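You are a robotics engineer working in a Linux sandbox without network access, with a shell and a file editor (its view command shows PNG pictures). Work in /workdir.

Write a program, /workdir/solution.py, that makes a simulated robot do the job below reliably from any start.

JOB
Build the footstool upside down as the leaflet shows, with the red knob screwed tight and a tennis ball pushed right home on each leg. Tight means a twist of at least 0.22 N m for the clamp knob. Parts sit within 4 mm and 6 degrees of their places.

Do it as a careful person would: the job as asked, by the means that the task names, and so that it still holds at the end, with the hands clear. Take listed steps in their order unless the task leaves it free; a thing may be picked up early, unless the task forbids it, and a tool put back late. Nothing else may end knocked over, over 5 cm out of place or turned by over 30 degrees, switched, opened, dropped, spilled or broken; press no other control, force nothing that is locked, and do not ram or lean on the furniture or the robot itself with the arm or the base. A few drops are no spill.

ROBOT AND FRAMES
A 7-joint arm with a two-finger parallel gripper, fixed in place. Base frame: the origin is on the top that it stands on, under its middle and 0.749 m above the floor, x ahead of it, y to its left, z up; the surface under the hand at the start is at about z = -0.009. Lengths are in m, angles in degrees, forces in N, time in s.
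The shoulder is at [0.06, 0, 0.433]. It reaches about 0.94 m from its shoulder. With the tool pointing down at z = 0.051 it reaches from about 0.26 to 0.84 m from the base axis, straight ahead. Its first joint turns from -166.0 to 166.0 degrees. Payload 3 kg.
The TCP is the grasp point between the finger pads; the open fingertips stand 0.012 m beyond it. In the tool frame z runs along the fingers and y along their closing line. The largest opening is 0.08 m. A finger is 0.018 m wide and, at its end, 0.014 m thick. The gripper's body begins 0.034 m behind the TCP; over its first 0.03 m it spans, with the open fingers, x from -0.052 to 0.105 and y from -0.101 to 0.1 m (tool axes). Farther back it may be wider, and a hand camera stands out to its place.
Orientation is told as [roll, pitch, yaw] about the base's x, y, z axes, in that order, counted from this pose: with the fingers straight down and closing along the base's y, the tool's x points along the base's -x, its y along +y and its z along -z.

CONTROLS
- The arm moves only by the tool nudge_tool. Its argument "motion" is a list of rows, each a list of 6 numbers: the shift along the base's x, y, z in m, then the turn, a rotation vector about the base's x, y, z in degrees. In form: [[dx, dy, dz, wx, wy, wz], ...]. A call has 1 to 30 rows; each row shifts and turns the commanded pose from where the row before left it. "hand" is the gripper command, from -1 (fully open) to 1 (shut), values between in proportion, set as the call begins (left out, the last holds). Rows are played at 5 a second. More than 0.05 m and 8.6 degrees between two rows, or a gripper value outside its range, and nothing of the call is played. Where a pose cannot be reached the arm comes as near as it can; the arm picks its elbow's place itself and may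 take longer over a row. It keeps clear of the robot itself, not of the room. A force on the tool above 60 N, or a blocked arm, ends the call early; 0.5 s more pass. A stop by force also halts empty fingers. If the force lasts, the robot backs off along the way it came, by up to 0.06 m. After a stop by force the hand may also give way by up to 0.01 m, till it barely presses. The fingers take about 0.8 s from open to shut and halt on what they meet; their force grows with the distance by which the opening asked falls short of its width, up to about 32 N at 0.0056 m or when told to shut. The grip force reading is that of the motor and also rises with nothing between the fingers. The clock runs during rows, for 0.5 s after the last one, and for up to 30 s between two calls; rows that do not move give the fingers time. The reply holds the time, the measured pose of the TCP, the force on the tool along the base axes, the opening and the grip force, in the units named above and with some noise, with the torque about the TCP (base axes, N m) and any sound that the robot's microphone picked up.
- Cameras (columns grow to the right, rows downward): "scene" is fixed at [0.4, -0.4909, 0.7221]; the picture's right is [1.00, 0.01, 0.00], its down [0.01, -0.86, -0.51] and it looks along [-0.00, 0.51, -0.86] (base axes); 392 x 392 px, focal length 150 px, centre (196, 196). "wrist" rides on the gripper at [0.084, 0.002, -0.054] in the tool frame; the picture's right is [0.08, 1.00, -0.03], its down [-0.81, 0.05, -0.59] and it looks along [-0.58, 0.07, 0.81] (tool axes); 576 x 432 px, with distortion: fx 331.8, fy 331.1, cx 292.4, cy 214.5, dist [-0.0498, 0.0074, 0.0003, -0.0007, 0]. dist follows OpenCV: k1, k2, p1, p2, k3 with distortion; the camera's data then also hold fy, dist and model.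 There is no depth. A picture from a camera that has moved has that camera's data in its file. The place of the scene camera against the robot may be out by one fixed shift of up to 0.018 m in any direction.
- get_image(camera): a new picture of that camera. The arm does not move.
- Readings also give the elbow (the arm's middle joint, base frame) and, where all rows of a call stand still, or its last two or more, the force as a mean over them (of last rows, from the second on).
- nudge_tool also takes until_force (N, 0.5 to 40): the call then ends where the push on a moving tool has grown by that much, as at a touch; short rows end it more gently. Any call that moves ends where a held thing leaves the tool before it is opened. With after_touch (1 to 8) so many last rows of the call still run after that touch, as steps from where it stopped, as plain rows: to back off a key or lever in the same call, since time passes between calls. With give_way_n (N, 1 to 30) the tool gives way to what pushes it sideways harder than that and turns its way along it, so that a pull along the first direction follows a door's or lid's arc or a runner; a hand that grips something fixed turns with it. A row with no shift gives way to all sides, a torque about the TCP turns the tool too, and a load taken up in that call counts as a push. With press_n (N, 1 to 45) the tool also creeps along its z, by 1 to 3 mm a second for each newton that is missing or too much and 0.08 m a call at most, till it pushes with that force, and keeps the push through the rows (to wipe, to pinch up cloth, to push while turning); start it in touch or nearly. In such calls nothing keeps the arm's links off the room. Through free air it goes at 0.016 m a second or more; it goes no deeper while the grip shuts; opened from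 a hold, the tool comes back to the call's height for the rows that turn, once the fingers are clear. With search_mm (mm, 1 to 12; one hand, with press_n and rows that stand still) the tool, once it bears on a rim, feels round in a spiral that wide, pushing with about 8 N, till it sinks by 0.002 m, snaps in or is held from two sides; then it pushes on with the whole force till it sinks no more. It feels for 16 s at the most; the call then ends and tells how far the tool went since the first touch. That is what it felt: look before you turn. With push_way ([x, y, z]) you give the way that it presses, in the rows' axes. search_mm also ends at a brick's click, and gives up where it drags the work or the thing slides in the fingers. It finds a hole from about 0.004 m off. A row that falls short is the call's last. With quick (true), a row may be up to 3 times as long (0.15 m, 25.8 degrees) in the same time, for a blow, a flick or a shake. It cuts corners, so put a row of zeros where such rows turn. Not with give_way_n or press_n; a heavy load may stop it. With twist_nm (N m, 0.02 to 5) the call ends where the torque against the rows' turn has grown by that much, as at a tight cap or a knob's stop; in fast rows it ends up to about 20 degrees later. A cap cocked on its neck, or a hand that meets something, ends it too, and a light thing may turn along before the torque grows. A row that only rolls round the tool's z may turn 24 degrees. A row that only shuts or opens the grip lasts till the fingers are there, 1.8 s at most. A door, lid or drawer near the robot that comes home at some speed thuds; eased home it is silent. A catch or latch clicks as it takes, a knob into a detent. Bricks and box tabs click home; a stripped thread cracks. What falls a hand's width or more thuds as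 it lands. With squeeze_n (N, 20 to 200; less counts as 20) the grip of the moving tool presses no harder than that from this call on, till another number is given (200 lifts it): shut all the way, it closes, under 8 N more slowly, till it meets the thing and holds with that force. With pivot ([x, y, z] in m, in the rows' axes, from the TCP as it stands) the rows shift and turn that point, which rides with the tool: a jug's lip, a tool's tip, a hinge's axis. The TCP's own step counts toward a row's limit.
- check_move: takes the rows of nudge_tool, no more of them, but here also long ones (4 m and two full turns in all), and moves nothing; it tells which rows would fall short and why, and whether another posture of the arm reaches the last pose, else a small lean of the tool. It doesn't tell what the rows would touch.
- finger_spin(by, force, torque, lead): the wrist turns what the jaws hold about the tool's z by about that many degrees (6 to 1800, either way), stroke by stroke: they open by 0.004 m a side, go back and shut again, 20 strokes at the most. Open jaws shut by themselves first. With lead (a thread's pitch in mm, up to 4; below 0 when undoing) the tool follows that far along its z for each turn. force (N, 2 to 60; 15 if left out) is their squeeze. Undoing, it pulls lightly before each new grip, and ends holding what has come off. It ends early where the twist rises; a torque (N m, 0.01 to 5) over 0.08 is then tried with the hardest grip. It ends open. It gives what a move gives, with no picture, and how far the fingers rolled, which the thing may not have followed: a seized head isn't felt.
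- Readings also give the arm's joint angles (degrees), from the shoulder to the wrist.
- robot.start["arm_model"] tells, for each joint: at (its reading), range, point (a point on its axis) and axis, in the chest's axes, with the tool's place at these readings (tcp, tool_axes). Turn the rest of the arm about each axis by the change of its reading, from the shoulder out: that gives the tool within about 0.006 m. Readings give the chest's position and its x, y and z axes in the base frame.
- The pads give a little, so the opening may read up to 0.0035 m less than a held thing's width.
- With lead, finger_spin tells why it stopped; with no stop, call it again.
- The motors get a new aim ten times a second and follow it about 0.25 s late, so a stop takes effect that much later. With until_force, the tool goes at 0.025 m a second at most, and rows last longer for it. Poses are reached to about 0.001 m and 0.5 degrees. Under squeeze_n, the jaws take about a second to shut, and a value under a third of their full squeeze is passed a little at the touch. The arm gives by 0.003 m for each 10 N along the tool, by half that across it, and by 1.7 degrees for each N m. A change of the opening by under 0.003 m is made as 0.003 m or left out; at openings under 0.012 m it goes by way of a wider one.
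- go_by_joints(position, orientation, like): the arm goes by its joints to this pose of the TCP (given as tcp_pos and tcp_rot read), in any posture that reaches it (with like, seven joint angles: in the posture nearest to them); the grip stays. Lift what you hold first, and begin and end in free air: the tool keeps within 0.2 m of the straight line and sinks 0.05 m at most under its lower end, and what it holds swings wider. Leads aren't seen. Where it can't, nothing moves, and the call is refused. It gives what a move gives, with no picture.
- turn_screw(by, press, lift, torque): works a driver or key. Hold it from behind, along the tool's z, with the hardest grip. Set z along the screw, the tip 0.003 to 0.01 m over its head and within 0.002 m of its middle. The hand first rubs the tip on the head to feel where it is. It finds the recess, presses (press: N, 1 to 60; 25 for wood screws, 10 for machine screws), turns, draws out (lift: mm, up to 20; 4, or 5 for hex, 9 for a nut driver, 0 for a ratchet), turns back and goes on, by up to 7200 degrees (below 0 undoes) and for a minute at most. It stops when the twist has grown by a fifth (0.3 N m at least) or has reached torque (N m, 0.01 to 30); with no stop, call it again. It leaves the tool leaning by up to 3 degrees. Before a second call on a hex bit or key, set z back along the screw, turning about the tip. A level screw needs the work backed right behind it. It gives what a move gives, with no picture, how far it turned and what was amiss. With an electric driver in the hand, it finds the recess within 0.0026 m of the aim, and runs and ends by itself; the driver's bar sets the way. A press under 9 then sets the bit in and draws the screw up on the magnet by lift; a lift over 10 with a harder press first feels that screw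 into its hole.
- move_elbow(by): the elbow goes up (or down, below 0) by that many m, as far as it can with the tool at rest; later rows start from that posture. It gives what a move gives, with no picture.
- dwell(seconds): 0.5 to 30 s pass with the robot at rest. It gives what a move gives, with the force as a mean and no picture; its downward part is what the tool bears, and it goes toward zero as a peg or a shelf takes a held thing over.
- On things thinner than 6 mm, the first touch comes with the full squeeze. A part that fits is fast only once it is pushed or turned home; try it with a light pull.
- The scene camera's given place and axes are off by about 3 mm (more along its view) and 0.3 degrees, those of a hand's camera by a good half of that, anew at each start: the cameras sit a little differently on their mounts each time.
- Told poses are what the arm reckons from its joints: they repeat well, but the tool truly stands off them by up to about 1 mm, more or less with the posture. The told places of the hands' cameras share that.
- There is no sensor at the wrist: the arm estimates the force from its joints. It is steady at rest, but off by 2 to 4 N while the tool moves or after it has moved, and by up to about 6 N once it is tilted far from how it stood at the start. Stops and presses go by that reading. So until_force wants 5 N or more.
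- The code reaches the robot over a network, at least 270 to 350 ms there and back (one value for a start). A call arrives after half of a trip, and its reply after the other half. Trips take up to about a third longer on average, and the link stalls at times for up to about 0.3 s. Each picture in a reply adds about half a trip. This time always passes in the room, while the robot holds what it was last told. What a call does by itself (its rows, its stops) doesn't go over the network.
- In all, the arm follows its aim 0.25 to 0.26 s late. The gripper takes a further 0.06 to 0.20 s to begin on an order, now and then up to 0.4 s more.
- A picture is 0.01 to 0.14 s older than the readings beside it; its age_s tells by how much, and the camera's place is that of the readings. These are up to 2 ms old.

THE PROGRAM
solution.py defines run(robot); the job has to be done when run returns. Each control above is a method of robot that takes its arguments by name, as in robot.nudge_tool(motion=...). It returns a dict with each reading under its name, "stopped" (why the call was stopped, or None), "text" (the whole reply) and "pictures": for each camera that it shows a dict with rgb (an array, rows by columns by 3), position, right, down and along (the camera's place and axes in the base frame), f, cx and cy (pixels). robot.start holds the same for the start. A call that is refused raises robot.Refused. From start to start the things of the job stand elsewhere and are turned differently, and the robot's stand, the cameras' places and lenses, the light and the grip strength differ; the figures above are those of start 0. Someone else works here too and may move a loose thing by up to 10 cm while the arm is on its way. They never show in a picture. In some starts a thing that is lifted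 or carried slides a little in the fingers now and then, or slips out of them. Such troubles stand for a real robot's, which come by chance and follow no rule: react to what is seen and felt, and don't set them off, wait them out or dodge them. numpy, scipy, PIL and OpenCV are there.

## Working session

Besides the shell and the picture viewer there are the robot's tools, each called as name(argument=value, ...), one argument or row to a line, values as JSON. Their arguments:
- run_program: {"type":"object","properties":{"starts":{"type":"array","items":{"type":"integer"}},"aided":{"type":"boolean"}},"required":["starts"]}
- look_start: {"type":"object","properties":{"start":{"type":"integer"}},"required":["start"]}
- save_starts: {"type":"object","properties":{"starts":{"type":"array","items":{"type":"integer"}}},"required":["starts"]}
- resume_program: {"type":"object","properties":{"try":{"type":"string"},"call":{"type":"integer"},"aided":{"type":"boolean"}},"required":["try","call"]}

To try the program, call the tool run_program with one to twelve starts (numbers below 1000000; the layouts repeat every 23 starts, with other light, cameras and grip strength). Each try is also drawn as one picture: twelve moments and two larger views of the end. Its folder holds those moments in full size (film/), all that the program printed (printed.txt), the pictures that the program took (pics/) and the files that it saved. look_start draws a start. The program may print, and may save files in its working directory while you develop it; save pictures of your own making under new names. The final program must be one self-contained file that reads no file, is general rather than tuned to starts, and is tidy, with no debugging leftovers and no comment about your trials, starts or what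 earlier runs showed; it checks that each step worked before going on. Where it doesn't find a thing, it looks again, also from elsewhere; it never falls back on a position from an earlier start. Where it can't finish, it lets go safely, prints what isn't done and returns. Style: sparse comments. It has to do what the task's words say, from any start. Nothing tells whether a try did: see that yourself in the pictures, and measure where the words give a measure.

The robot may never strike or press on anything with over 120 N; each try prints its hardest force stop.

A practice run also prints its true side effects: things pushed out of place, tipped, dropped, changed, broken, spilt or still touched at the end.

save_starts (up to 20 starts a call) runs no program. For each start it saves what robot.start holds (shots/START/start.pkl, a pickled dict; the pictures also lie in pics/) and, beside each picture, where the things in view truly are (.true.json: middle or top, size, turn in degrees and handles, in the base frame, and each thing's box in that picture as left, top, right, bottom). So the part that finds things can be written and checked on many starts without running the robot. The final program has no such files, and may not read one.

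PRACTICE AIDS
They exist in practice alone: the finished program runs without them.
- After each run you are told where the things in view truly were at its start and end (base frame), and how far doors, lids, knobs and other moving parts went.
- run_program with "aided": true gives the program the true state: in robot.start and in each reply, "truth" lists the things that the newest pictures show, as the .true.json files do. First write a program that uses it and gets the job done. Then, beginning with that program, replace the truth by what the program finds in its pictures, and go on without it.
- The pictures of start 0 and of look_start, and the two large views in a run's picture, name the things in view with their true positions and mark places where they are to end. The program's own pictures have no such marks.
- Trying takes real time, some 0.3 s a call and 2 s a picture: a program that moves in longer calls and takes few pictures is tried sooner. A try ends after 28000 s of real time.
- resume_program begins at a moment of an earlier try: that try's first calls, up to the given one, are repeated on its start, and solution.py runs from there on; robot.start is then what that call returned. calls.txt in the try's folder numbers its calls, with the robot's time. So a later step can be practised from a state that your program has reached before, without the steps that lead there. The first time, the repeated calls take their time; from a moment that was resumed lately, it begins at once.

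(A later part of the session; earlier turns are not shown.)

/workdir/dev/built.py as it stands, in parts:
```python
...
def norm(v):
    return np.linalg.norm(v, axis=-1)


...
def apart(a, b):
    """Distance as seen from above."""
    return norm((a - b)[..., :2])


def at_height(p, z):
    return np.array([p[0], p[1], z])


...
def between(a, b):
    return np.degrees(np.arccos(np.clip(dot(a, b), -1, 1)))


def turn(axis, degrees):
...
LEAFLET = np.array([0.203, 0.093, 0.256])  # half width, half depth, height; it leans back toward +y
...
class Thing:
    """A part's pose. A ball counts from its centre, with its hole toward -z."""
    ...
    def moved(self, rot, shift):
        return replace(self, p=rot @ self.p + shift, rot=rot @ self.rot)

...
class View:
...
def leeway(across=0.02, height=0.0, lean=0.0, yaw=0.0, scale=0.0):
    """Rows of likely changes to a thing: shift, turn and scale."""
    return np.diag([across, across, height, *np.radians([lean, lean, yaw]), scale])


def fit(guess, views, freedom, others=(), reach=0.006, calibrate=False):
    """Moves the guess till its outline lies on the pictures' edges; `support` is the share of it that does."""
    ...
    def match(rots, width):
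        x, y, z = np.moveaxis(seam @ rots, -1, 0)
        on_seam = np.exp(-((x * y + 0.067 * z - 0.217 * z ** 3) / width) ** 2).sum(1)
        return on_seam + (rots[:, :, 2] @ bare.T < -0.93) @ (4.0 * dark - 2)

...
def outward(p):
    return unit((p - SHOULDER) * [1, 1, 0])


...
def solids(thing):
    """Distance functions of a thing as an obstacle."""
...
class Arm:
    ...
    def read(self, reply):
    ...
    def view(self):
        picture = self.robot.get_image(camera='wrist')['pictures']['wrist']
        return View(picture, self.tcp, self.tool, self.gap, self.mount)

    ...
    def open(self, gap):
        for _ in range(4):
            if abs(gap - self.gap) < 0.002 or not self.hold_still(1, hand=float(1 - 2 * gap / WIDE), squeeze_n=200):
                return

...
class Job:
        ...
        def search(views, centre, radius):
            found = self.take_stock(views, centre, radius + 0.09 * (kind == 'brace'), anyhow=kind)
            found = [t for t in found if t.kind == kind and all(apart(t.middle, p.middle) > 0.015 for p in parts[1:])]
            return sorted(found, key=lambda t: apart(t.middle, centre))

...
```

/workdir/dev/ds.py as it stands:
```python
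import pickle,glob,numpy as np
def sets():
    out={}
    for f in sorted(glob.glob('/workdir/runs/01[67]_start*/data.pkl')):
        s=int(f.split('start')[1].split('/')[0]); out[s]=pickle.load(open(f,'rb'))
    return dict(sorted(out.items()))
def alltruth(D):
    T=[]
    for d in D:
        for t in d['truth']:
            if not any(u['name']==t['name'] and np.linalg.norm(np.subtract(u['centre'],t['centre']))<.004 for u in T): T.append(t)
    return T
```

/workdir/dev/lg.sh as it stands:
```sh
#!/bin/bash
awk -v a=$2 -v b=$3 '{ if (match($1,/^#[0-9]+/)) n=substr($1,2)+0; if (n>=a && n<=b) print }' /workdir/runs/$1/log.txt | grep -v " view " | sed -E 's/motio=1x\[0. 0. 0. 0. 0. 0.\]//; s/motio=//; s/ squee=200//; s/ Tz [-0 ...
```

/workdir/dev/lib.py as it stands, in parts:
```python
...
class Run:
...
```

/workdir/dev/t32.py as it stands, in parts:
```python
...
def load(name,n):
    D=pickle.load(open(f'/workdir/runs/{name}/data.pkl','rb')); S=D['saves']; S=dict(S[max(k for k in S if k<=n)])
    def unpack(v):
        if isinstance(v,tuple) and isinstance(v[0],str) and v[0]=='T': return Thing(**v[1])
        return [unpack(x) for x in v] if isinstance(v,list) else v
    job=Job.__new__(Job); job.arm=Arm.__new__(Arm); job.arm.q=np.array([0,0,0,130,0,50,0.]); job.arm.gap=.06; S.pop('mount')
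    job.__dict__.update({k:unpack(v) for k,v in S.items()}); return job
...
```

```bash
cd /workdir/dev && for t in 060_start302 060_start304 060_start301 060_start306 060_start300; do echo $t; grep -E -A1 -B4 "nudge motio=[45]x\[.* 2[34]\.[0-9]?\]" ../runs/$t/log.txt | grep nudge | sed 's/motio=//; s/  */ /g' | cut -c1-130 | head -5; done
```

```text
060_start302
 #211 nudge 1x[ 0. 0. 0. 0. 0. -3.] press=8 -> t599 [541.8 420.7 126.2] [ -0.1 -0.3 105. ] F [-0.1 0.7 4.9] Tz 0.57 gap 30.1 
 #212 nudge 1x[0. 0. 0. 0. 0. 0.] hand=-0.275 squee=200 -> t600 [541.4 419.9 122.5] [ 0.2 -0.2 103.8] F [0.5 0.1 1.5] Tz 0.13 gap 
 #214 nudge 4x[ 0.3 1. 4. -0.1 -0.3 23.5] -> t602 [542.4 421.3 127. ] [ 0.2 -0.1 127.6] F [0.1 0.2 0.6] Tz 0.01 gap 50.9 
 #215 nudge 1x[0. 0. 0. 0. 0. 0.] hand=1.0 squee=30 -> t604 [541.8 421. 126.8] [ 0.3 -0.1 127.5] F [-3.2 -2.5 2.8] Tz 0.06 gap 30.
060_start304
060_start301
 #175 nudge 8x[ -0.5 0.3 119.6 -0.1 0.2 -0. ] -> t385 [ 260.7 -329.5 205.9] [0.1 0.3 1.4] F [ 1.1 1.2 -0.7] Tz -0.13 gap 32.7 
 #176 nudge 13x[139.3 177.9 28.8 0.1 0.1 22.9] -> t388 [ 400.5 -151.7 233.9] [ 0. 0.3 24.2] F [ 1.2 1.4 -0.3] Tz -0.16 gap 32.3 
 #178 nudge 5x[-54.8 24.4 -50. 0. 0. -0. ] -> t392 [ 345.2 -127.5 183.9] [ 0.1 0.3 24.1] F [-0.3 -0.4 -1.1] Tz -0.14 gap 32.3 
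 #180 nudge 1x[ -0.2 -0. -15.5 0. -0. -0.1] -> t394 [ 345.3 -127.2 168.3] [ 0.1 0.3 24.1] F [-0.3 -0.3 -0.8] Tz -0.03 gap 32.3 
 #181 nudge 12x[ 0. 0. -28.2 0. 0. 0. ] until=8 -> t397 [ 345.4 -126.4 150.4] [ 0. 0.3 24.2] F [-0.3 0.6 0.6] Tz -0.06 gap 32.3 ro
060_start306
 #214 nudge 1x[ 0. 0. 0. 0. 0. -3.] press=8 -> t578 [ 358.9 -115.1 133.8] [-0.3 0. 19. ] F [-1.1 -0.8 6.6] Tz 0.31 gap 32.3 
 #215 nudge 1x[0. 0. 0. 0. 0. 0.] hand=-0.275 squee=200 -> t580 [ 358.9 -115.1 133.7] [-0.4 0. 18.8] F [-0.3 -1.9 2.3] Tz 0.0 gap 
 #217 nudge 4x[ 0. -0.1 1.1 0.3 0.2 23.3] -> t582 [ 359.1 -115.2 133.6] [ 0.1 0.2 41.6] F [-0.6 -0.3 0.7] Tz 0.03 gap 51.3 
 #218 nudge 1x[0. 0. 0. 0. 0. 0.] hand=1.0 squee=30 -> t584 [ 359.1 -115.3 133.4] [ 0.4 0. 41.4] F [-1. 1.1 0.2] Tz 0.06 gap 33.1 
 #226 nudge 1x[ 0. 0. 0. 0. 0. -3.] press=8 -> t593 [ 359.3 -115.2 132.2] [ 0.1 -0.3 18.6] F [-3.9 0.3 11.7] Tz 0.37 gap 33.1 
060_start300
 #212 nudge 1x[ 0. 0. 0. 0. 0. -3.] press=8 -> t591 [345. 127.9 142.1] [ 0. -0.4 64.2] F [-1.4 1.9 7.3] Tz 0.15 gap 33.2 
 #213 nudge 1x[0. 0. 0. 0. 0. 0.] hand=-0.275 squee=200 -> t593 [344.9 127.9 142.1] [ 0. -0.4 64. ] F [0. 0.9 0.4] Tz -0.12 gap 51
 #215 nudge 4x[ 0. -0.5 0.2 -0.4 0.1 23.2] -> t595 [345.1 127.5 139.6] [ 0. 0.3 86.6] F [0.3 1.7 1. ] Tz -0.02 gap 51.2 
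 #216 nudge 1x[-0.1 -0.1 2.7 0.3 -0. 0.8] -> t596 [345.1 127.4 142.1] [-0.1 0.2 87.4] F [-0.5 1.4 1. ] Tz -0.09 gap 51.2 
 #251 nudge 1x[ 0. 0. 0. 0. 0. -3.] press=8 -> t637 [345.2 127.6 141.9] [ 0. -0.1 64. ] F [-1.8 0.1 8. ] Tz 0.12 gap 32.2 
```

```bash
cd /workdir/dev && cat > t45.py <<'E'
import pickle,numpy as np,glob,lib
import built as B
D=pickle.load(open('layouts.pkl','rb'))
def bd(t,p):
    a=np.radians(t['yaw']); R=np.array([[np.cos(a),-np.sin(a)],[np.sin(a),np.cos(a)]])
    d=np.abs((p[:2]-t['centre'][:2])@R)-np.array(t['size'][:2])/2
    return np.linalg.norm(np.maximum(d,0))
for s in (0,1,2,7,9,14,15,20):
    d=D[s]; c=np.array(d['footstool seat']['centre']); R=d['footstool seat']['size'][0]/2
    Ls=[]
    for f in sorted(glob.glob('/workdir/runs/0[3-6]*/data.pkl')):
        if int(f.split('start')[-1].split('/')[0])%23==s and f.split('/')[3][:3] in('031','036','041','045','060'):
            L=pickle.load(open(f,'rb'))['leaflet']
            if L: Ls.append(B.Thing(**L))
    print(s,'R',R,'now',[round((bd(d[k],c)-R)*1e3) for k in('footstool leaflet','brace tray','tennis ball tray')])
    for r in (.345,.36):
        o=[]
        for a in (0,-15,-25,-35):
            u=B.turn(2,a)@B.outward(c); t=np.arange(0,.2,.001); P=c+t[:,None]*u
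            i=np.argmax(B.apart(P,B.SHOULDER)>=r); p=P[i]
            pz=B.at_height(p,d['footstool seat']['foot_top_z'][0]+.01)
            o.append(f"{a}:{t[i]*1e3:.0f} {[round((bd(d[k],p)-R)*1e3) for k in('footstool leaflet','brace tray','tennis ball tray')]} m{[round((min(f(pz) for f in B.solids(L))-R)*1e3) for L in Ls[:2]]}")
        print('   ',r,'  '.join(o).replace(', ',','))
E
python3 t45.py
```

```text
0 R 0.127 now [48, 66, 64]
    0.345 0:62 [-10,81,44] m[-35]  -15:64 [-3,66,60] m[-26]  -25:67 [5,54,71] m[-17]  -35:73 [14,42,84] m[-7]
    0.36 0:77 [-24,87,39] m[-48]  -15:79 [-13,69,59] m[-34]  -25:83 [-2,55,73] m[-22]  -35:90 [10,40,89] m[-8]
1 R 0.1345 now [36, 99, 26]
    0.345 0:65 [-29,128,-2] m[-57,-55]  -15:66 [-26,112,14] m[-57,-50]  -25:70 [-23,101,26] m[-55,-45]  -35:75 [-16,88,39] m[-50,-37]
    0.36 0:80 [-44,135,-8] m[-71,-70]  -15:82 [-40,115,11] m[-72,-63]  -25:86 [-34,101,26] m[-67,-54]  -35:92 [-24,86,42] m[-58,-42]
2 R 0.1345 now [51, 38, 49]
    0.345 0:61 [-5,49,28] m[-31,-29]  -15:63 [4,33,44] m[-20,-20]  -25:66 [12,21,55] m[-12,-11]  -35:72 [22,8,68] m[-1,-1]
    0.36 0:76 [-17,51,23] m[-43,-42]  -15:78 [-4,31,42] m[-28,-28]  -25:82 [6,17,56] m[-16,-17]  -35:89 [19,1,72] m[-1,-3]
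7 R 0.134 now [27, 47, 46]
    0.345 0:53 [-22,61,22] m[-49,-51]  -15:55 [-15,48,35] m[-42,-44]  -25:58 [-9,38,44] m[-35,-37]  -35:62 [0,27,55] m[-27,-28]
    0.36 0:68 [-35,66,16] m[-62,-64]  -15:70 [-24,48,32] m[-51,-52]  -25:74 [-15,35,44] m[-41,-43]  -35:79 [-4,21,58] m[-29,-30]
9 R 0.1315 now [41, 32, 42]
    0.345 0:72 [-31,52,8] m[-53,-55]  -15:74 [-27,33,25] m[-48,-50]  -25:78 [-22,20,38] m[-42,-44]  -35:84 [-13,5,52] m[-32,-34]
    0.36 0:87 [-46,57,1] m[-68,-70]  -15:90 [-40,35,22] m[-60,-63]  -25:94 [-32,20,37] m[-50,-52]  -35:101 [-20,2,54] m[-36,-38]
14 R 0.1295 now [39, 88, 50]
    0.345 0:69 [-29,130,24] m[-49,-50]  -15:71 [-24,115,41] m[-42,-42]  -25:74 [-17,104,53] m[-34,-34]  -35:80 [-9,92,67] m[-24,-24]
    0.36 0:84 [-44,139,18] m[-63,-64]  -15:86 [-35,121,39] m[-52,-52]  -25:90 [-26,108,54] m[-41,-41]  -35:97 [-14,92,71] m[-27,-27]
15 R 0.135 now [33, 59, 49]
    0.345 0:65 [-28,88,30] m[-62,-61]  -15:67 [-20,72,47] m[-54,-53]  -25:70 [-12,60,59] m[-46,-45]  -35:76 [-2,47,73] m[-36,-35]
    0.36 0:80 [-42,94,26] m[-75,-75]  -15:82 [-29,75,46] m[-63,-63]  -25:86 [-18,61,61] m[-52,-51]  -35:93 [-5,45,78] m[-37,-37]
20 R 0.1325 now [46, 83, 44]
    0.345 0:58 [-11,104,17] m[-40]  -15:60 [-8,90,31] m[-35]  -25:63 [-4,79,41] m[-30]  -35:68 [3,67,53] m[-23]
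    0.36 0:73 [-26,109,10] m[-54]  -15:75 [-20,91,27] m[-47]  -25:79 [-14,78,40] m[-39]  -35:85 [-5,63,55] m[-29]
```

```bash
cd /workdir/dev && cat > t46.py <<'E'
import glob,re,numpy as np
for f in sorted(glob.glob('/workdir/runs/*/log.txt')):
    n=int(f.split('/')[3][:3])
    if n not in (29,31,36,41,45,60): continue
    L=open(f).read().split('\n')
    for i,l in enumerate(L):
        m=re.match(r' HELD (\w+) .*tool \[(.*?)\] tilt (\S+)',l)
        if not m: continue
        S=[];z0=None
        for l2 in L[i+1:]:
            k=re.match(r'  #\d+ nudge .*(until|press)=\d+ -> t\d+ \[(.*?)\]',l2)
            if k:
                z=float(k.group(2).split()[2]); z0=z0 or z; S.append(f'{k.group(1)[0]}{z-z0:.0f}')
            if l2.startswith(' STUCK'): S.append('|')
            if l2.startswith((' LETGO','STEP',' HELD')): break
        if len(S)>1: print(m.group(1),f.split('/')[3].replace('_start','/'),' '.join(m.group(2).split()),':',*S[:16],l2.split('tilt')[-1][:8])
E
python3 t46.py | sort | cut -c1-150
```

```text
ball 029/16 -0.7 -0.4 1.7 : u0 p-23  0.0/1 y
ball 029/16 -1. -0. 1.8 : u0 p-19  0.0/2 y
ball 029/22 2.9 -0.5 -5. : u0 p-0 u-3 p-21 u-25  0.6/2 y
ball 031/24 0.3 -0.1 0.2 : u0 p-14 u-15 p-21  0.2/2 y
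ball 031/25 -0.2 0.4 0.1 : u0 p-26  0.1/1 y
ball 031/25 -0.4 0.4 0.3 : u0 p-24  0.2/0 y
ball 031/25 -0.5 0.5 0.2 : u0 p-23  0.1/0 y
ball 031/25 -2.3 -0.2 -0.5 : u0 p-7 u-53  0.1/0 y
ball 031/25 2.5 -0.4 -2.7 : u0 p-2 u-7 p-10 u-10 p-10 | u3 p-2 u-7 p-7 u-7 p-7 | u5 p5  0.1/37 
ball 031/26 -0.6 0.6 -0. : u0 p-20  0.1/1 y
ball 031/26 -1.3 0.1 0.2 : u0 p-42  0.2/0 y
ball 031/26 0.5 0.7 0.2 : u0 p-43  0.2/0 y
ball 031/26 0.7 -0.3 0.1 : u0 p-15  0.2/0 y
ball 031/27 -0.8 -0.1 0.6 : u0 p-20  0.1/0 y
ball 031/28 -0.1 0.5 0.6 : u0 p-28  0.2/0 y
ball 031/28 0.3 0.5 0.6 : u0 p-26  0.1/0 y
ball 031/28 0.6 -0.2 0.6 : u0 p-12 u-17 p-25  0.1/2 y
ball 031/32 0.3 0.2 0. : u0 p-12 u-47  0.2/0 y
ball 031/33 0.6 0.4 -0.4 : u0 p-26  0.3/1 y
ball 036/36 -0.4 -0.5 1.3 : u0 p-27  0.1/0 y
ball 036/36 0.5 0.1 0.2 : u0 p-15  0.3/0 y
ball 036/36 1.4 0.2 0.2 : u0 p-5 u-48  0.2/0 y
ball 036/37 -0. -0.3 0.4 : u0 p-19  0.1/1 y
ball 036/37 0.2 -0.6 0.4 : u0 p-22  0.1/1 y
ball 036/37 1. 0.3 0.3 : u0 p-9  0.1/4 y
ball 036/39 -0. -0.1 0.7 : u0 p-6  0.5/5 y
ball 036/41 1.4 0. 2.5 : u0 p-22  0.1/0 y
ball 036/44 0. -0.9 0.5 : u0 p-20  0.1/1 y
ball 036/45 0.2 -0.8 -0.2 : u0 p-0 u-1 p-1 | u2 p-6  0.7/7 y
ball 036/45 0.3 0.6 0.9 : u0 p-24  0.1/1 y
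ball 041/123 0.6 0.5 -0.3 : u0 p-14  0.2/1 y
ball 041/134 -0.5 -0.6 -0.1 : u0 p-32  0.1/1 y
ball 041/25 2.3 0.3 -0.2 : u0 p-6  0.3/7 y
ball 041/32 -0.3 0. 0.5 : u0 p-10  0.2/0 y
ball 041/32 0.6 0.3 -1.2 : u0 p-10  0.2/3 y
ball 041/34 0.4 -0.2 1.3 : u0 p-30  0.2/0 y
ball 041/38 -0.6 0.7 -2. : u0 p-25  0.2/0 y
ball 041/41 1.5 0.2 1. : u0 p-22  0.3/0 y
ball 045/230 0.2 0.5 0.4 : u0 p-21  0.2/0 y
ball 045/233 -0.4 0.2 2.2 : u0 p-24  0.2/1 y
ball 045/233 -0.5 -0.2 1.7 : u0 p-22  0.1/2 y
ball 045/234 -0.6 -0.3 2. : u0 p-5  0.1/1 y
ball 045/234 0.5 -0.2 1.5 : u0 p-14  0.1/0 y
ball 045/235 -0.4 -0.5 0.1 : u0 p-8  0.1/0 y
ball 045/235 0.5 -0.4 0.6 : u0 p-15  0.4/3 y
ball 045/235 0.7 0. 0.6 : u0 p-27  0.2/1 y
ball 045/242 -0.1 0.2 0.3 : u0 p-11  0.3/2 y
ball 045/242 -0.5 0.5 -0.4 : u0 p-29  0.2/1 y
ball 045/243 -0.4 -0.1 -0.5 : u0 p-29  0.1/0 y
ball 045/243 0.1 0.5 -0.5 : u0 p-14  0.3/3 y
ball 045/244 -0.1 -0.1 0.7 : u0 p-31  0.2/0 y
ball 045/244 -0.4 0.6 0.1 : u0 p-16  0.0/2 y
ball 060/231 0.6 -0.4 -0.3 : u0 p-10  0.2/1 y
ball 060/300 -0.6 0.1 0.9 : u0 p-30  0.0/1 y
ball 060/300 0.2 -0.2 0.6 : u0 p-8  0.1/2 y
ball 060/301 -0.4 0.1 -0.4 : u0 p-26  0.2/0 y
ball 060/301 0.3 0.2 -0.2 : u0 p-23  0.1/1 y
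ball 060/301 0.6 -0.4 -0.6 : u0 p-31  0.1/1 y
ball 060/302 0.2 -1.1 -0.8 : u0 p-36  0.2/0 y
ball 060/303 -0.1 0.5 1. : u0 p-36  0.1/0 y
ball 060/303 -0.4 0.1 0.6 : u0 p-36  0.1/1 y
ball 060/303 0.1 0.2 1.8 : u0 p-32  0.0/1 y
ball 060/38 -0.7 0.4 -8.4 : u0 p-14  0.3/3 y
ball 060/38 1.3 -0.3 -1.5 : u0 p-17  0.0/1 y
brace 031/26 -3.7 -1.2 0.7 : u0 p0 u-0 p-0 | u-25  0.0/0 y
brace 036/39 2.4 0.4 0.4 : u0 p-0 u-0 p-0 | u47 p47 u47 p47 | u-25  0.1/0 y
knob 029/16 -0.4 0.9 0.6 : u0 p-4  0.2/0 y
knob 029/22 -1. 0.6 -4.6 : u0 p0 u0 p0 | u5 p5 u4 p4 | u5 p4 u-0 p-0 u-0 p-0  0.1/1 y
knob 031/29 2.5 0. -0.3 : u0 p-0 u-0 p-1 | u-0 p-0 u-0 p-0 | u-1  0.4/2 y
knob 031/32 -0.5 -0.1 -0.3 : u0 p-3  0.2/0 y
knob 036/37 -3.4 -0.6 0.4 : u0 p-0 u-0 p-2 | u-2 p-6  0.3/0 y
knob 036/39 -2.9 -0. 0.7 : u0 p-0 u-1 p-1 | u0 p-2  0.4/3 y
knob 036/41 -0.6 -0.7 -0.3 : u0 p-3  0.1/0 y
knob 041/123 -0.5 -0.4 -0.8 : u0 p-2  0.1/0 y
knob 045/230 0.3 -0. 0.1 : u0 p-3  0.2/0 y
knob 045/233 -0.4 -0.2 -1.6 : u0 p-0 u-1 p-1 | u2 p2 u2 p2 | u2 p2 u1 p1 | u2  0.4/0 y
knob 060/303 -1.2 -0.5 0.4 : u0 p-4  0.1/0 y
knob 060/304 -0.1 -0.9 -1.3 : u0 p-2  0.1/0 y
leg 029/20 0.7 0. 0.1 : u0 p-26  0.1/0 y
leg 031/25 -0.4 -0.1 -17.6 : u0 p-0 u-0 p-0 | u0 p0 u-0 p-0 | u3 p3 u3 p3 | u0  0.2/8 y
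leg 031/27 -1.7 -0.9 0. : u0 p-0 u-1 p-24  0.1/0 y
leg 031/27 0.6 0.5 -1.1 : u0 p-14  0.2/0 y
leg 031/31 0.7 -0.3 -2. : u0 p0 u0 p0 | u-3 p-14 u-23  0.1/2 y
leg 031/31 14.9 -0.2 -9.4 : u0 p0 u0 p0 | u4 p4 u3 p3 | u29 p29 | u29 p29 |  0.2/12 
leg 031/32 -0.5 -0.5 0.6 : u0 p-5 u-26  0.1/0 y
leg 031/34 0.9 0.3 -24.9 : u0 p0 u0 p0 | u8 p7 u7 p7 | u0 p0 u0 p0 | u1  0.0/9 y
leg 031/34 5.6 -0.1 -16.1 : u0 p0 u-0 p-0 | u6 p6 u6 p6 | u30 p29 | u29 p29 |  0.3/16 
leg 036/35 -0.3 -0.8 -1.2 : u0 p-25  0.2/0 y
leg 036/36 0.9 0.3 0.9 : u0 p-16  0.1/0 y
leg 036/38 -0.4 0.4 -24.9 : u0 p-0 u-0 p-0 | u-0 u-0  0.2/0 y
leg 036/41 0.5 0.1 -23. : u0 p0 u-0 p-0 | u-0 u-0  0.1/0 y
leg 036/45 -0.6 -0.2 0.1 : u0 p-24  0.1/1 y
leg 036/45 0.4 0.1 -0.4 : u0 p-24  0.3/1 y
leg 036/45 1. -0.3 -0.8 : u0 p-25  0.3/1 y
leg 041/31 0.2 0.9 -0.3 : u0 p-11  0.4/1 y
leg 041/32 -1.3 -0.1 0.2 : u0 p-26  0.1/0 y
leg 041/32 0.1 -0.4 1.1 : u0 p-0 u-0 p-4 u-26  0.3/0 y
leg 041/32 0.2 0.1 0.4 : u0 p-0 u-0 p-0 | u-24 u-0 p-17  0.3/0 y
leg 041/32 2.4 0.1 -17.8 : u0 p0 u0 p-5 u-26  0.2/0 y
leg 045/233 0.4 -0.3 1.8 : u0 p-20  0.2/0 y
leg 045/234 0.3 -0.2 2. : u0 p-18  0.1/0 y
leg 045/234 0.7 0.4 2.1 : u0 p-20  0.1/0 y
leg 045/235 -0.4 0.3 0.3 : u0 p-1 u-1 p-22  0.1/0 y
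leg 045/242 -0.6 0.4 -0.4 : u0 p-26  0.1/1 y
leg 060/301 -0.3 0.1 -0.6 : u0 p-26  0.1/0 y
leg 060/303 -0.1 0.7 1. : u0 p-25  0.3/1 y
leg 060/303 0.4 0.1 -0.3 : u0 p-0 u-26  0.1/0 y
leg 060/305 -3.4 0.4 0. : u0 p-0 u-0 p-1 | u-26 u-0 p-0 u-1 p-1 | u-1 p-1 u-1 p-1 |  0.1/14 
leg 060/306 1.1 -0.2 0.3 : u0 p-17  0.0/0 y
```

```bash
cd /workdir/dev && cat > t47.py <<'E'
import glob,re,numpy as np,pickle,lib
import built as B
rows=[]
for f in sorted(glob.glob('/workdir/runs/*/log.txt')):
    n=int(f.split('/')[3][:3])
    if n not in (31,36,41,45,60): continue
    try: V=pickle.load(open(f.replace('log.txt','data.pkl'),'rb'))['views']
    except Exception: continue
    for a,b in zip(V,V[1:]):
        if b['held'] and not a['held'] and b['held']['kind']=='leg':
            h=B.Thing(**b['held']); _,tcp,tool,_=a['args']; ax=tool@h.axis
            T=[t for t in a['truth'] if t['name'].endswith('leg')]
            if not T: continue
            t=min(T,key=lambda t:B.apart(np.array(t['centre']),tcp+.06*tool[:,2]))
            hb=h.moved(b['args'][2],b['args'][1]); T=[t for t in b['truth'] if t['name'].endswith('leg')]
            t2=min(T,key=lambda t:np.linalg.norm(t['centre']-hb.middle)) if T else None
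            rows.append((f.split('/')[3],round(float(B.between(ax,B.UP)),1),t['tilt'],t2 and t2['tilt'],round(float(B.between(tool[:,2],-B.UP)))))
E=np.array([r[1] for r in rows if r[2]==0]); print(len(rows),np.percentile(E,[50,75,90,97,100]))
print([r for r in rows if r[2]>0 or r[1]>.7 or (r[3] or 0)>0])
E
python3 t47.py; sed -n 1,152p src/3_vision.py
```

```text
210 [0.2 0.3 0.3 0.5 0.9]
[('031_start27', 0.5, 0, 1, 10), ('031_start31', 90.3, 90, 1, 1), ('036_start38', 0.3, 0, 1, 0), ('036_start38', 0.6, 0, 1, 0), ('036_start40', 0.3, 0, 1, 0), ('041_start134', 0.1, 0, 1, 0), ('041_start31', 0.2, 0, 1, 60), ('045_start236', 0.3, 0, 1, 0), ('045_start38', 0.8, 0, 1, 0), ('060_start231', 0.5, 0, 1, 30), ('060_start305', 0.9, 0, 1, 20), ('060_start305', 0.9, 0, 1, 20), ('060_start305', 0.1, 0, 1, 0)]
# ---------------------------------------------------------------- measuring in pictures

FINGER = [block([-0.011, 0.011], [-0.001, 0.016], [-0.013, 0.013]),
          np.vstack([block([-0.011, 0.011], [0, 0.017], [0.012]), block([-0.013, 0.013], [0, 0.029], [-0.025, -0.04])])]


class View:
    """A picture of the wrist camera. `mount` corrects the camera's told place and axes; all views share it."""

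    def __init__(self, picture, tcp, tool, gap, mount):
        self.rgb = cv2.GaussianBlur(np.asarray(picture['rgb'], np.float32), (0, 0), 0.7)
        self.size = np.array(self.rgb.shape[1::-1])
        self.told_eye = np.array(picture['position'], float)
        axes = np.array([picture['right'], picture['down'], picture['along']], float).T
        self.told_axes = Rotation.from_matrix(axes).as_matrix()
        self.focal = np.array([picture['f'], picture.get('fy', picture['f'])])
        self.centre = np.array([picture['cx'], picture['cy']]) - 0.5
        self.distortion = picture.get('dist', np.zeros(5))
        self.tcp, self.tool, self.mount = tcp, tool, mount
        self.fingers = [tcp + ((f + [0, gap / 2, 0]) * [1, side, 1]) @ tool.T for f in FINGER for side in (-1, 1)]

    @property
    def eye(self):
        return self.told_eye + self.told_axes @ self.mount[:3]

    def pixels(self, points, change=0.0):
        mount = self.mount + change
        c = ((points - self.told_eye) @ self.told_axes - mount[:3]) @ rotation(mount[3:])
        x, y = (c[..., i] / np.maximum(c[..., 2], 0.01) for i in (0, 1))
        k1, k2, p1, p2, k3 = self.distortion
        r = np.minimum(x * x + y * y, 2.0)
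        gain = 1 + r * (k1 + r * (k2 + r * k3)) + 2 * (p1 * y + p2 * x)
        return np.stack([x * gain + p2 * r, y * gain + p1 * r], -1) * self.focal + self.centre

    def mask(self, pieces, margin=0):
        mask = np.zeros(self.rgb.shape[:2], np.uint8)
        for piece in pieces:
            cv2.fillConvexPoly(mask, cv2.convexHull(np.round(self.pixels(piece)).astype(np.int32)), 1)
        return cv2.dilate(mask, np.ones((2 * margin + 1,) * 2, np.uint8)) > 0

    @cached_property
    def blind(self):
        blind = self.mask(self.fingers, 4)
        blind[:3] = blind[-3:] = blind[:, :3] = blind[:, -3:] = True
        return blind

    @cached_property
    def cues(self):
        """For each kind a picture that is higher by about 1 or more on such a thing than around it."""
        light = np.log(self.rgb + 10)
        r, g, b = np.moveaxis(light, -1, 0)
        metal = (light.min(-1) - 0.6 * light.max(-1)) / 0.25
        detail = np.abs(b - cv2.GaussianBlur(b, (0, 0), 3))
        felt = (g - b - 1.5 * np.maximum(r - g, 0) - 1.5 * np.maximum(g - r - 0.15, 0)) / 0.35
        cues = {'felt': felt, 'ball': felt + g / 0.35, 'glare': 5 * np.maximum(light.max(-1) - 5.38, 0),
                'knob': (r - g - 0.5 * np.abs(g - b)) / 0.3,
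                'leg': (0.4 * light.min(-1) - 1.1 * light.max(-1) - np.maximum(2.5 * (g - r), r - g)) / 0.4,
                'leaflet': np.minimum(light.min(-1) - np.maximum(light.max(-1), np.median(r) - 0.4), -0.15) / 0.2,
                'print': np.minimum(cv2.GaussianBlur(np.minimum(detail, 0.2), (0, 0), 8) / 0.08, 1),
                'brace': metal, 'seat': metal}
        return {name: cue.astype(np.float16) for name, cue in cues.items()}

    def nearest(self, image, uv):
        i = np.clip(np.round(uv), 0, self.size - 1).astype(int)
        return image[i[..., 1], i[..., 0]]

    def screened(self, things):
        screens = [t.place(piece) for t in things if t.kind != 'seat' for piece in PIECES.get(t.kind, ())]
        screens += [t.place(piece) for t in things for piece in SCREENS.get(t.kind, ())]
        return self.blind | self.mask(screens, 2)

    def outline(self, thing, others=()):
        """Points on the thing's unhidden outline, and their outward normals in the picture."""
        pieces = [thing.place(piece) for piece in PIECES[thing.kind]]
        points, normals = [], []
        for piece in pieces:
            uv = self.pixels(piece)
            order = cv2.convexHull(uv.astype(np.float32), returnPoints=False)[:, 0]
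            order = np.append(order, order[0])
            sides = np.diff(uv[order], axis=0)
            run = np.append(0, np.cumsum(norm(sides)))
            stations = np.arange(min(1.5, run[-1] / 2), run[-1], 3.0)
            points.append(np.stack([np.interp(stations, run, c) for c in piece[order].T], -1))
            normals.append(unit(sides[np.searchsorted(run, stations) - 1])[:, ::-1] * [1, -1])
        points, normals = np.vstack(points), np.vstack(normals)
        uv = self.pixels(points)
        hidden = self.nearest(self.screened([*others] + [thing] * (thing.kind == 'seat')), uv)
        hidden |= self.nearest(self.mask(pieces), uv + 2 * normals)
        return points[~hidden], normals[~hidden]

    def edges(self, kind, uv, normals, reach):
        """For each point, how far along its normal an edge of that kind of thing lies (NaN: nowhere)."""
        steps = np.arange(-reach - 3, reach + 3.1, 0.5)
        where = (uv[:, None] + steps[:, None] * normals[:, None]).astype(np.float32)
        colour, cue = (cv2.remap(image, where, None, cv2.INTER_CUBIC, borderMode=cv2.BORDER_REPLICATE)
                       for image in (self.rgb, self.cues[kind].astype(np.float32)))
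        slope = norm(colour[:, 7:-5] - colour[:, 5:-7])
        total = np.cumsum(cue, 1)
        fall = (total[:, 5:-7] - total[:, :-12] - total[:, 11:-1] + total[:, 6:-6]) / 5
        before, here, after = slope[:, :-2], slope[:, 1:-1], slope[:, 2:]
        steps, fall = steps[7:-7], fall[:, 1:-1]
        merit = np.sqrt(here) * np.minimum(fall, 1.5) * np.exp(-(steps / reach) ** 2)
        merit *= (here >= before) & (here > after) & (here > 3) & (fall > 0.2)
        peak = steps + 0.25 * (after - before) / np.maximum(2 * here - before - after, 1e-6)
        return np.where(merit.max(1) > 0, peak[np.arange(len(uv)), merit.argmax(1)], np.nan)


def leeway(across=0.02, height=0.0, lean=0.0, yaw=0.0, scale=0.0):
    """Rows of likely changes to a thing: shift, turn and scale."""
    return np.diag([across, across, height, *np.radians([lean, lean, yaw]), scale])


def fit(guess, views, freedom, others=(), reach=0.006, calibrate=False):
    """Moves the guess till its outline lies on the pictures' edges; `support` is the share of it that does."""
    mount, swell = slice(7, 13), 13  # blur makes an outline look a little wider or narrower all round
    free = block_diag(freedom, calibrate * np.diag([0.002, 0.002, 0.003, 0.003, 0.003, 0.003]), 0.5)
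    free = free[free.any(1)]
    x = np.zeros(len(free))
    support = 0.0
    for narrowing in (1, 1, 0.6, 0.35, 0.2, 0):
        thing = guess.varied(x @ free)
        matches, wanted = [], 0
        for view in views:
            points, normals = view.outline(thing, others)
            if len(points) < 8:
                continue
            uv = view.pixels(points, (x @ free)[mount])
            width = np.clip(round(narrowing * reach * view.focal[0] / norm(thing.middle - view.eye)), 3, 30)
            offsets = view.edges(thing.kind, uv, normals, width)
            ok = np.isfinite(offsets)
            local = (points[ok] - thing.p) @ thing.rot / thing.scale
            matches.append((view, local, normals[ok], dot(uv, normals)[ok] + offsets[ok], np.full(ok.sum(), width / 4)))
            wanted += len(points)
        if sum(len(match[1]) for match in matches) < 10:
            return replace(guess, support=0.0)

        def misses(x):
            change = x @ free
            trial = guess.varied(change)
            return np.concatenate([dot(view.pixels(trial.place(local), change[mount]), normals) + change[swell] - goal
                                   for view, local, normals, goal, _ in matches])

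        tolerance = np.concatenate([match[4] for match in matches])
        miss = misses(x)
        slopes = np.stack([misses(x + 1e-3 * e) - miss for e in np.eye(len(x))], -1) / 1e-3
        for _ in range(6):
            weighted = slopes.T * 0.25 / (1 + (miss / tolerance) ** 2)
            step = np.linalg.solve(weighted @ slopes + np.eye(len(x)), -weighted @ miss - x)
            x, miss = x + step, miss + slopes @ step
        support = np.sum(np.abs(miss) < 1.3) / wanted
    views[0].mount += (x @ free)[mount]
    return replace(guess.varied(x @ free), support=support)
```

```bash
cd /workdir/dev && cat lib.py; grep -h "CAL" ../runs/060_start305/log.txt | tail -2 | cut -c1-220; grep -h "HELD" ../runs/060_start305/log.txt ../runs/060_start236/log.txt | cut -c1-120; cat > t48.py <<'E'
import glob,sys,numpy as np,pickle,lib
import built as B
from multiprocessing import Pool
def one(name):
    try: R=lib.Run(name)
    except Exception as e: return []
    d=pickle.load(open(f'/workdir/runs/{name}/data.pkl','rb')); V=d['views']; seat=B.Thing(**d['seat']); out=[]
    for i,(a,b) in enumerate(zip(V,V[1:])):
        if b['held'] and not a['held'] and b['held']['kind']=='leg':
            _,tcp,tool,_=a['args']
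            T=[t for t in a['truth'] if t['name'].endswith('leg')]
            if not T: continue
            t=min(T,key=lambda t:B.apart(np.array(t['centre']),tcp+.06*tool[:,2]))
            if t['tilt']>3: continue
            mk=lambda t:B.Thing('leg',np.array(t['centre'])-B.UP*B.LEG_LENGTH/2*seat.scale,scale=seat.scale)
            g=mk(t); oth=[mk(x) for x in T if x is not t]+[B.Thing('cup',B.at_height(g.p,seat.p[2]+B.TRAY_FLOOR))]
            W=[R.view(k) for k in (i-2,i-1,i)]
            row=[]
            for lean,w in ((1.5,W),(0,W),(0,W[2:]),(0,W[:2])):
                f=B.fit(g,w,B.leeway(.005,.002 if len(w)>1 else .0007,lean),oth); y=tool[:,1]; x=np.cross(y,-B.UP)
                row+=[(f.p-g.p)@x*1e3,(f.p-g.p)@y*1e3]
            out.append((name,a['n'],row))
    return out
if __name__=='__main__':
    names=[f.split('/')[3] for f in sorted(glob.glob('/workdir/runs/*/data.pkl')) if int(f.split('/')[3][:3]) in (31,36,41,45,60)]
    O=sum(Pool(3).map(one,names),[]); E=np.array([o[2] for o in O]); np.set_printoptions(precision=2,suppress=True,linewidth=150)
    print(len(E),'rms',np.sqrt((E**2).mean(0)),'mean',E.mean(0)); print(np.percentile(np.abs(E),[90,97,100],axis=0))
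    for o in O:
        if max(abs(o[2][0]),abs(o[2][2]))>1.8: print(o[0],o[1],np.array(o[2]))
E
time python3 t48.py
```

```text
import glob,os
_src=''.join(open(f).read()+'\n\n' for f in sorted(glob.glob('/workdir/dev/src/*.py')))
open(f'/workdir/dev/.b{os.getpid()}','w').write(_src.rstrip()+'\n'); os.replace(f'/workdir/dev/.b{os.getpid()}','/workdir/dev/built.py')
from built import *
from ds import *
np.set_printoptions(precision=2,suppress=True,linewidth=200)
def mkview(d,mount):
    st=d['state']; return View(d['pic'],np.array(st['tcp_pos']),Rotation.from_euler('xyz',st['tcp_rot'],degrees=True).as_matrix()@DOWN,st['finger_gap'],mount)
def truethings(T):
    k=[t for t in T if 'seat' in t['name']]; k=k[0]['size'][0]/.26 if k else 1
    out=[]
    for t in T:
        n=t['name'].split()[-1]
        if n=='tray': continue
        p=np.array([*t['centre'][:2],t['foot_top_z'][0]])
        if n=='ball': p[2]=t['foot_top_z'][1]-BALL_RADIUS*k
        out.append(Thing(n,p,turn(2,t['yaw']),k if n!='leaflet' else t['size'][0]/.405))
    return out
def overlay(v,things,others=(),s=3,crop=True,size=None):
    im=cv2.resize(np.clip(v.rgb,0,255).astype('u1')[...,::-1],None,fx=s,fy=s,interpolation=cv2.INTER_CUBIC); U=[]
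    for t in things:
        P,N=v.outline(t,[o for o in others if o is not t])
        if not len(P): continue
        uv=v.pixels(P); o=v.edges(t.kind,uv,N,3); U.append(uv)
        for a,b in zip((uv+.5)*s-.5,o): cv2.circle(im,tuple(np.round(a).astype(int)),1,(0,255,0) if abs(b)<1.3 else (255,0,255),-1)
    if crop and U:
        U=np.vstack(U)*s; c=(U.min(0)+U.max(0))/2; w=int((U.max(0)-U.min(0)).max()+60); im=cv2.getRectSubPix(im,(w,w),tuple(np.round(c)))
    return cv2.resize(im,size,interpolation=cv2.INTER_AREA) if size else im
def sheet(ims,cols,f='/workdir/tmp/a.png'):
    ims=list(ims)
    while len(ims)%cols: ims.append(ims[0]*0)
    cv2.imwrite(f,np.vstack([np.hstack(ims[i:i+cols]) for i in range(0,len(ims),cols)]))
class Run:
    def __init__(s,d):
        s.dir=d if d.startswith('/') else '/workdir/runs/'+d; s.name=s.dir.split('/')[-1]; s.D=pickle.load(open(s.dir+'/data.pkl','rb'))
        s.files=sorted(glob.glob(s.dir+'/pics/*_wrist.png'),key=lambda f:int(f.split('/')[-1].split('_')[0])); s.V=s.D['views']; s.files=s.files[-len(s.V):]; s.seat=Thing(**s.D['seat']); s.k=s.seat.scale
        s.leaflet=s.D['leaflet'] and Thing(**s.D['leaflet'])
    def view(s,i):
        p,*a=s.V[i]['args']; return View(dict(p,rgb=cv2.imread(s.files[i])[...,::-1]),*a,s.D['mount'].copy())
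    def truth(s,i,kind=None): return [t for t in s.V[i]['truth'] if kind is None or t['name'].split()[-1]==kind]
    def at(s,n): return min(range(len(s.V)),key=lambda i:abs(s.V[i]['n']-n))
def runs(pat): return [Run(os.path.dirname(f)) for f in sorted(glob.glob(f'/workdir/runs/{pat}/data.pkl'))]
 CAL seat [459.4 267.4  -5.1] s1.00 no truth k 0.965 [-1.5  0.1 -1.2 -1.5 -5.3  1.6]
 CAL seat [458.3 267.3  -5.6] s0.93 err [ 1.3 -0.7 -0.9] tool [0.5 1.4 0.9] tilt 0.0/0 yaw 61.1/-118.0 k 0.964 [  2.9   0.2   0.4  -0.3 -10.1   0.9]
 HELD leg [433.8 349.3  93.5] s0.83 err [ 2.2  2.4 -1.2] tool [-3.4  0.4  0. ] tilt 0.3/1 yaw -88.8/19.0 rel [-44.   -0.
 HELD leg [434.7 348.1  93.4] s0.89 err [ 1.7  1.4 -2.3] tool [-2.9 -0.1  1.4] tilt 0.2/1 yaw -48.9/50.0 rel [-44.3   0.
 HELD leg [375.9 244.   93.8] s0.67 err [ 0.9 -0.3 -1. ] tool [0.5 0.8 1. ] tilt 0.3/0 yaw 81.2/-144.0 rel [  0.3   0.  
 HELD leg [481.4 186.3  93.9] s0.95 err [ 0.7  0.1 -0.9] tool [-0.7 -0.2  0.9] tilt 0.3/1 yaw 80.7/61.0 rel [  0.9  -0. 
 HELD leg [433.2 349.2  94.4] s0.79 err [0.4 0.  0.5] tool [-0.1 -0.2 -0.5] tilt 0.2/0 yaw -88.4/19.0 rel [-43.1   0.  1
 HELD leg [376.  242.7  95.1] s0.88 err [-0.  -0.3  0.2] tool [ 0.3 -0.2 -0.1] tilt 0.0/0 yaw -48.5/50.0 rel [-43.3  -0.
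 HELD leg [481.  186.   93.8] s0.98 err [ 0.2 -0.  -0.2] tool [-0.1 -0.1  0.2] tilt 0.2/0 yaw -18.2/116.0 rel [  0.1   0
 HELD leg [539.  291.   93.3] s0.96 err [ 0.   0.2 -0.7] tool [ 0.  -0.2  0.7] tilt 0.2/0 yaw 61.4/41.0 rel [ -0.5  -0. 
 HELD brace [457.5 267.3 193.8] s0.97 err [-0.5  0.4 -0.9] tool [-0.6 -0.1  0.9] tilt 0.1/0 yaw -28.3/152.0 rel [-0.1  0
 HELD knob [457.8 266.9 151.1] s0.99 err [ 0.8 -0.1 -0.4] tool [0.4 0.7 0.2] tilt 0.2/4 yaw 31.6/-15.0 rel [ 6.1  0.  20
 HELD ball [432.7 348.6 221.6] s1.00 err [-0.3 -0.4 -0.1] tool [ 0.4 -0.4  0.1] tilt 0.1/0 yaw 61.3/151.0 rel [ 0.1 -0. 
 HELD ball [374.9 243.7 221. ] s0.99 err [-0.1  0.7  0.3] tool [-0.6 -0.3 -0.3] tilt 0.2/0 yaw -28.6/111.0 rel [ 0.4 -0.
 HELD ball [480.3 186.2 221.8] s0.99 err [0.3 0.2 0.1] tool [ 0.2  0.3 -0.1] tilt 0.2/0 yaw -28.2/-19.0 rel [-0.5  0.   
 HELD ball [537.5 291.6 223. ] s0.98 err [-0.5 -0.4  0.3] tool [-0.6  0.1 -0.4] tilt 0.2/0 yaw 1.5/-170.0 rel [0.5 0.  2
209 rms [0.74 0.56 0.58 0.5  0.87 0.58 0.59 0.54] mean [-0.19 -0.05 -0.04 -0.02  0.02 -0.06 -0.06 -0.04]
[[1.15 0.82 0.94 0.78 1.48 0.99 0.96 0.85]
 [1.68 1.11 1.47 1.15 1.86 1.35 1.52 1.17]
 [3.26 1.92 2.16 1.61 2.59 1.7  2.08 1.72]]
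036_start37 85 [-2.19  0.92 -1.05  0.62  0.98  0.17 -1.16  0.63]
060_start305 49 [-3.26 -0.54 -2.16  0.65  0.6   1.52 -2.08  0.1 ]
060_start305 161 [-2.78  0.75 -1.14  1.37  0.31  1.48 -1.29  1.72]
real	0m48.787s
user	1m30.711s
sys	0m0.771s
```

```bash
cd /workdir/dev && cat > t49.py <<'E'
import glob,re,numpy as np
np.set_printoptions(precision=1,suppress=True,linewidth=170)
M=[]
for f in sorted(glob.glob('/workdir/runs/*/log.txt')):
    n=int(f.split('/')[3][:3])
    if n not in (29,31,36,41,45,57,60): continue
    L=open(f).read().split('\n'); i=max(j for j,l in enumerate(L) if l.startswith(' CAL')); l=L[i]
    m=np.array(re.findall(r'\[(.*?)\]',l)[-1].split(),float); s=float(re.search(r' s(\d\.\d+)',l).group(1))
    j=max(k for k in range(i) if L[k].startswith(' LEAFLET')); nv=sum('view' in x for x in L[j:i])
    k=next(k for k,x in enumerate(L) if x.startswith('STEP'))
    E=np.array([re.search(r'err \[(.*?)\]',x).group(1).split() for x in L[k:] if x.startswith(' FOUND') and 'err' in x],float)
    E=E[np.abs(E).max(1)<6]
    M.append((float(np.sqrt((E[:,:2]**2).sum(1).mean())),f.split('/')[3],m,s,nv))
for r in sorted(M,key=lambda r:-r[0])[:14]: print(round(r[0],2),*r[1:])
print('median',np.median([r[0] for r in M]),'std',np.std([r[2] for r in M],0),'mean',np.mean([r[2] for r in M],0),[r[4] for r in M])
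E
python3 t49.py; ./lg.sh 060_start305 28 43 150 | grep -v FOUND
```

```text
 #28 go_by [-38 9 2 83 0 105 -39] -> [493.1 -318.8 578.1] [11.4 13.3 4.1] F [0.9 1.2 -0.2] gap 80.0 
 #29 go_by [-12 21 1 67 0 101 -58] -> [671.7 -125.7 577.9] [7.7 4.5 46.8] F [-0.2 0.9 -1.2] gap 80.0 
 #30 go_by [13 33 0 51 0 96 -77] -> [741.1 158.5 570.6] [0.1 0. 89.9] F [-0.7 1.5 0.9] gap 80.0 
 #32 go_by [40 29 0 57 0 94 85] -> [593.7 440. 570.3] [-0.1 0.1 -45.2] F [-0.5 1. 0.2] gap 80.0 
 LEAFLET [727.5 56.3 -5.1] 0.30 []
 #34 go_by [37 22 0 99 0 59 88] -> [586.4 390.6 359.4] [-0.1 0.1 -52. ] F [-0.4 0.9 -0.2] gap 80.0 
 #35 go_by [34 15 0 141 0 24 92] -> [459. 266.9 191. ] [0.3 0. -58.2] F [1.1 0.7 0.4] gap 80.0 
 #36 go_by [34 15 -1 141 0 23 100] -> [458.5 267.1 191. ] [0.2 0. -66.3] F [0.5 0.4 -0.9] gap 80.0 
 #38 go_by [34 15 -1 141 0 23 -45] -> [458.5 267.4 190.5] [-0.3 -0.4 78.6] F [-0.4 1.6 0.3] gap 80.0 
 #40 go_by [34 15 -1 141 0 23 -190] -> [458.3 266.8 190.6] [-0.1 0.5 -136.4] F [0. 0.6 -1.1] gap 80.0 
 CAL seat [458.3 267.3 -5.6] s0.93 tool [0.5 1.4 0.9] tilt 0.0/0
STEP leg 0 at #41 cpu 22
 #42 go_by [58 -3 0 152 0 35 -181] -> [274.8 341.4 251.5] [-0.2 -4.6 -120.8] F [0.5 0.4 -1.6] gap 80.0 
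 #43 go_by [85 -21 -2 163 1 48 -173] -> [99. 314.1 287.3] [0.1 -9.9 -104.7] F [-0.3 0.5 -0.6] gap 80.0 Traceback (most recent call last):
  File "/workdir/dev/t49.py", line 7, in <module>
    L=open(f).read().split('\n'); i=max(j for j,l in enumerate(L) if l.startswith(' CAL')); l=L[i]
                                    ~~~^^^^^^^^^^^^^^^^^^^^^^^^^^^^^^^^^^^^^^^^^^^^^^^^^^^
ValueError: max() iterable argument is empty
```

```bash
cd /workdir/dev && sed -i "s/    L=open(f).read().split('\\\\n'); i=/    L=open(f).read().split('\\\\n')\n    if not any(l.startswith('STEP') for l in L) or not any(l.startswith(' CAL') for l in L): continue\n    i=/" t49.py && python3 t49.py
```

```text
2.34 060_start305 [  2.9   0.2   0.4  -0.3 -10.1   0.9] 0.93 3
1.96 029_start17 [-0.8  1.4 -4.6 -2.3 -2.3 -0.1] 1.0 3
1.83 029_start16 [ 1.3  1.2  1.3  1.7  2.1 -0.9] 1.0 3
1.67 057_start38 [ 0.5  1.  -3.2 -1.8 -0.9 -5.2] 1.0 3
1.66 036_start38 [ 0.7  0.7 -3.2 -2.3 -1.1 -5.4] 1.0 3
1.65 060_start302 [-1.6  0.6 -0.2  0.   3.6  1.4] 1.0 3
1.58 060_start38 [ 0.6  0.8 -3.4 -2.1 -1.  -5.3] 1.0 3
1.58 031_start34 [ 0.8  0.3 -1.2  0.3 -3.3 -1.5] 1.0 3
1.54 041_start38 [ 0.6  0.9 -3.1 -1.8 -1.1 -5.1] 1.0 3
1.5 045_start242 [ 0.4  1.8 -0.5  1.2 -0.5  2.9] 0.99 3
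1.43 045_start38 [ 0.6  0.8 -3.3 -2.4 -0.8 -5.5] 1.0 3
1.39 057_start250 [ 0.2  1.2 -1.  -2.6  1.1 -1.4] 1.0 3
1.32 036_start37 [-1.3  0.2  1.1  1.2 -2.3 -3.7] 1.0 3
1.31 045_start243 [ 0.5 -0.2  0.3  0.7 -1.2  0.2] 1.0 3
median 0.7835722402101835 std [0.9 1.  2.1 1.8 2.3 2.8] mean [ 0.2  0.8 -0.3 -0.3 -0.3 -1. ] [3, 3, 3, 3, 3, 3, 3, 3, 3, 3, 3, 3, 3, 3, 3, 3, 3, 3, 3, 3, 3, 3, 3, 3, 3, 3, 3, 3, 3, 3, 3, 3, 3, 3, 3, 3, 3, 3, 3, 3, 3, 3, 3, 3, 3, 3, 3, 3, 3, 3, 3, 3, 3, 3, 3, 3, 3, 3, 3, 3, 3, 3, 3, 3]
```

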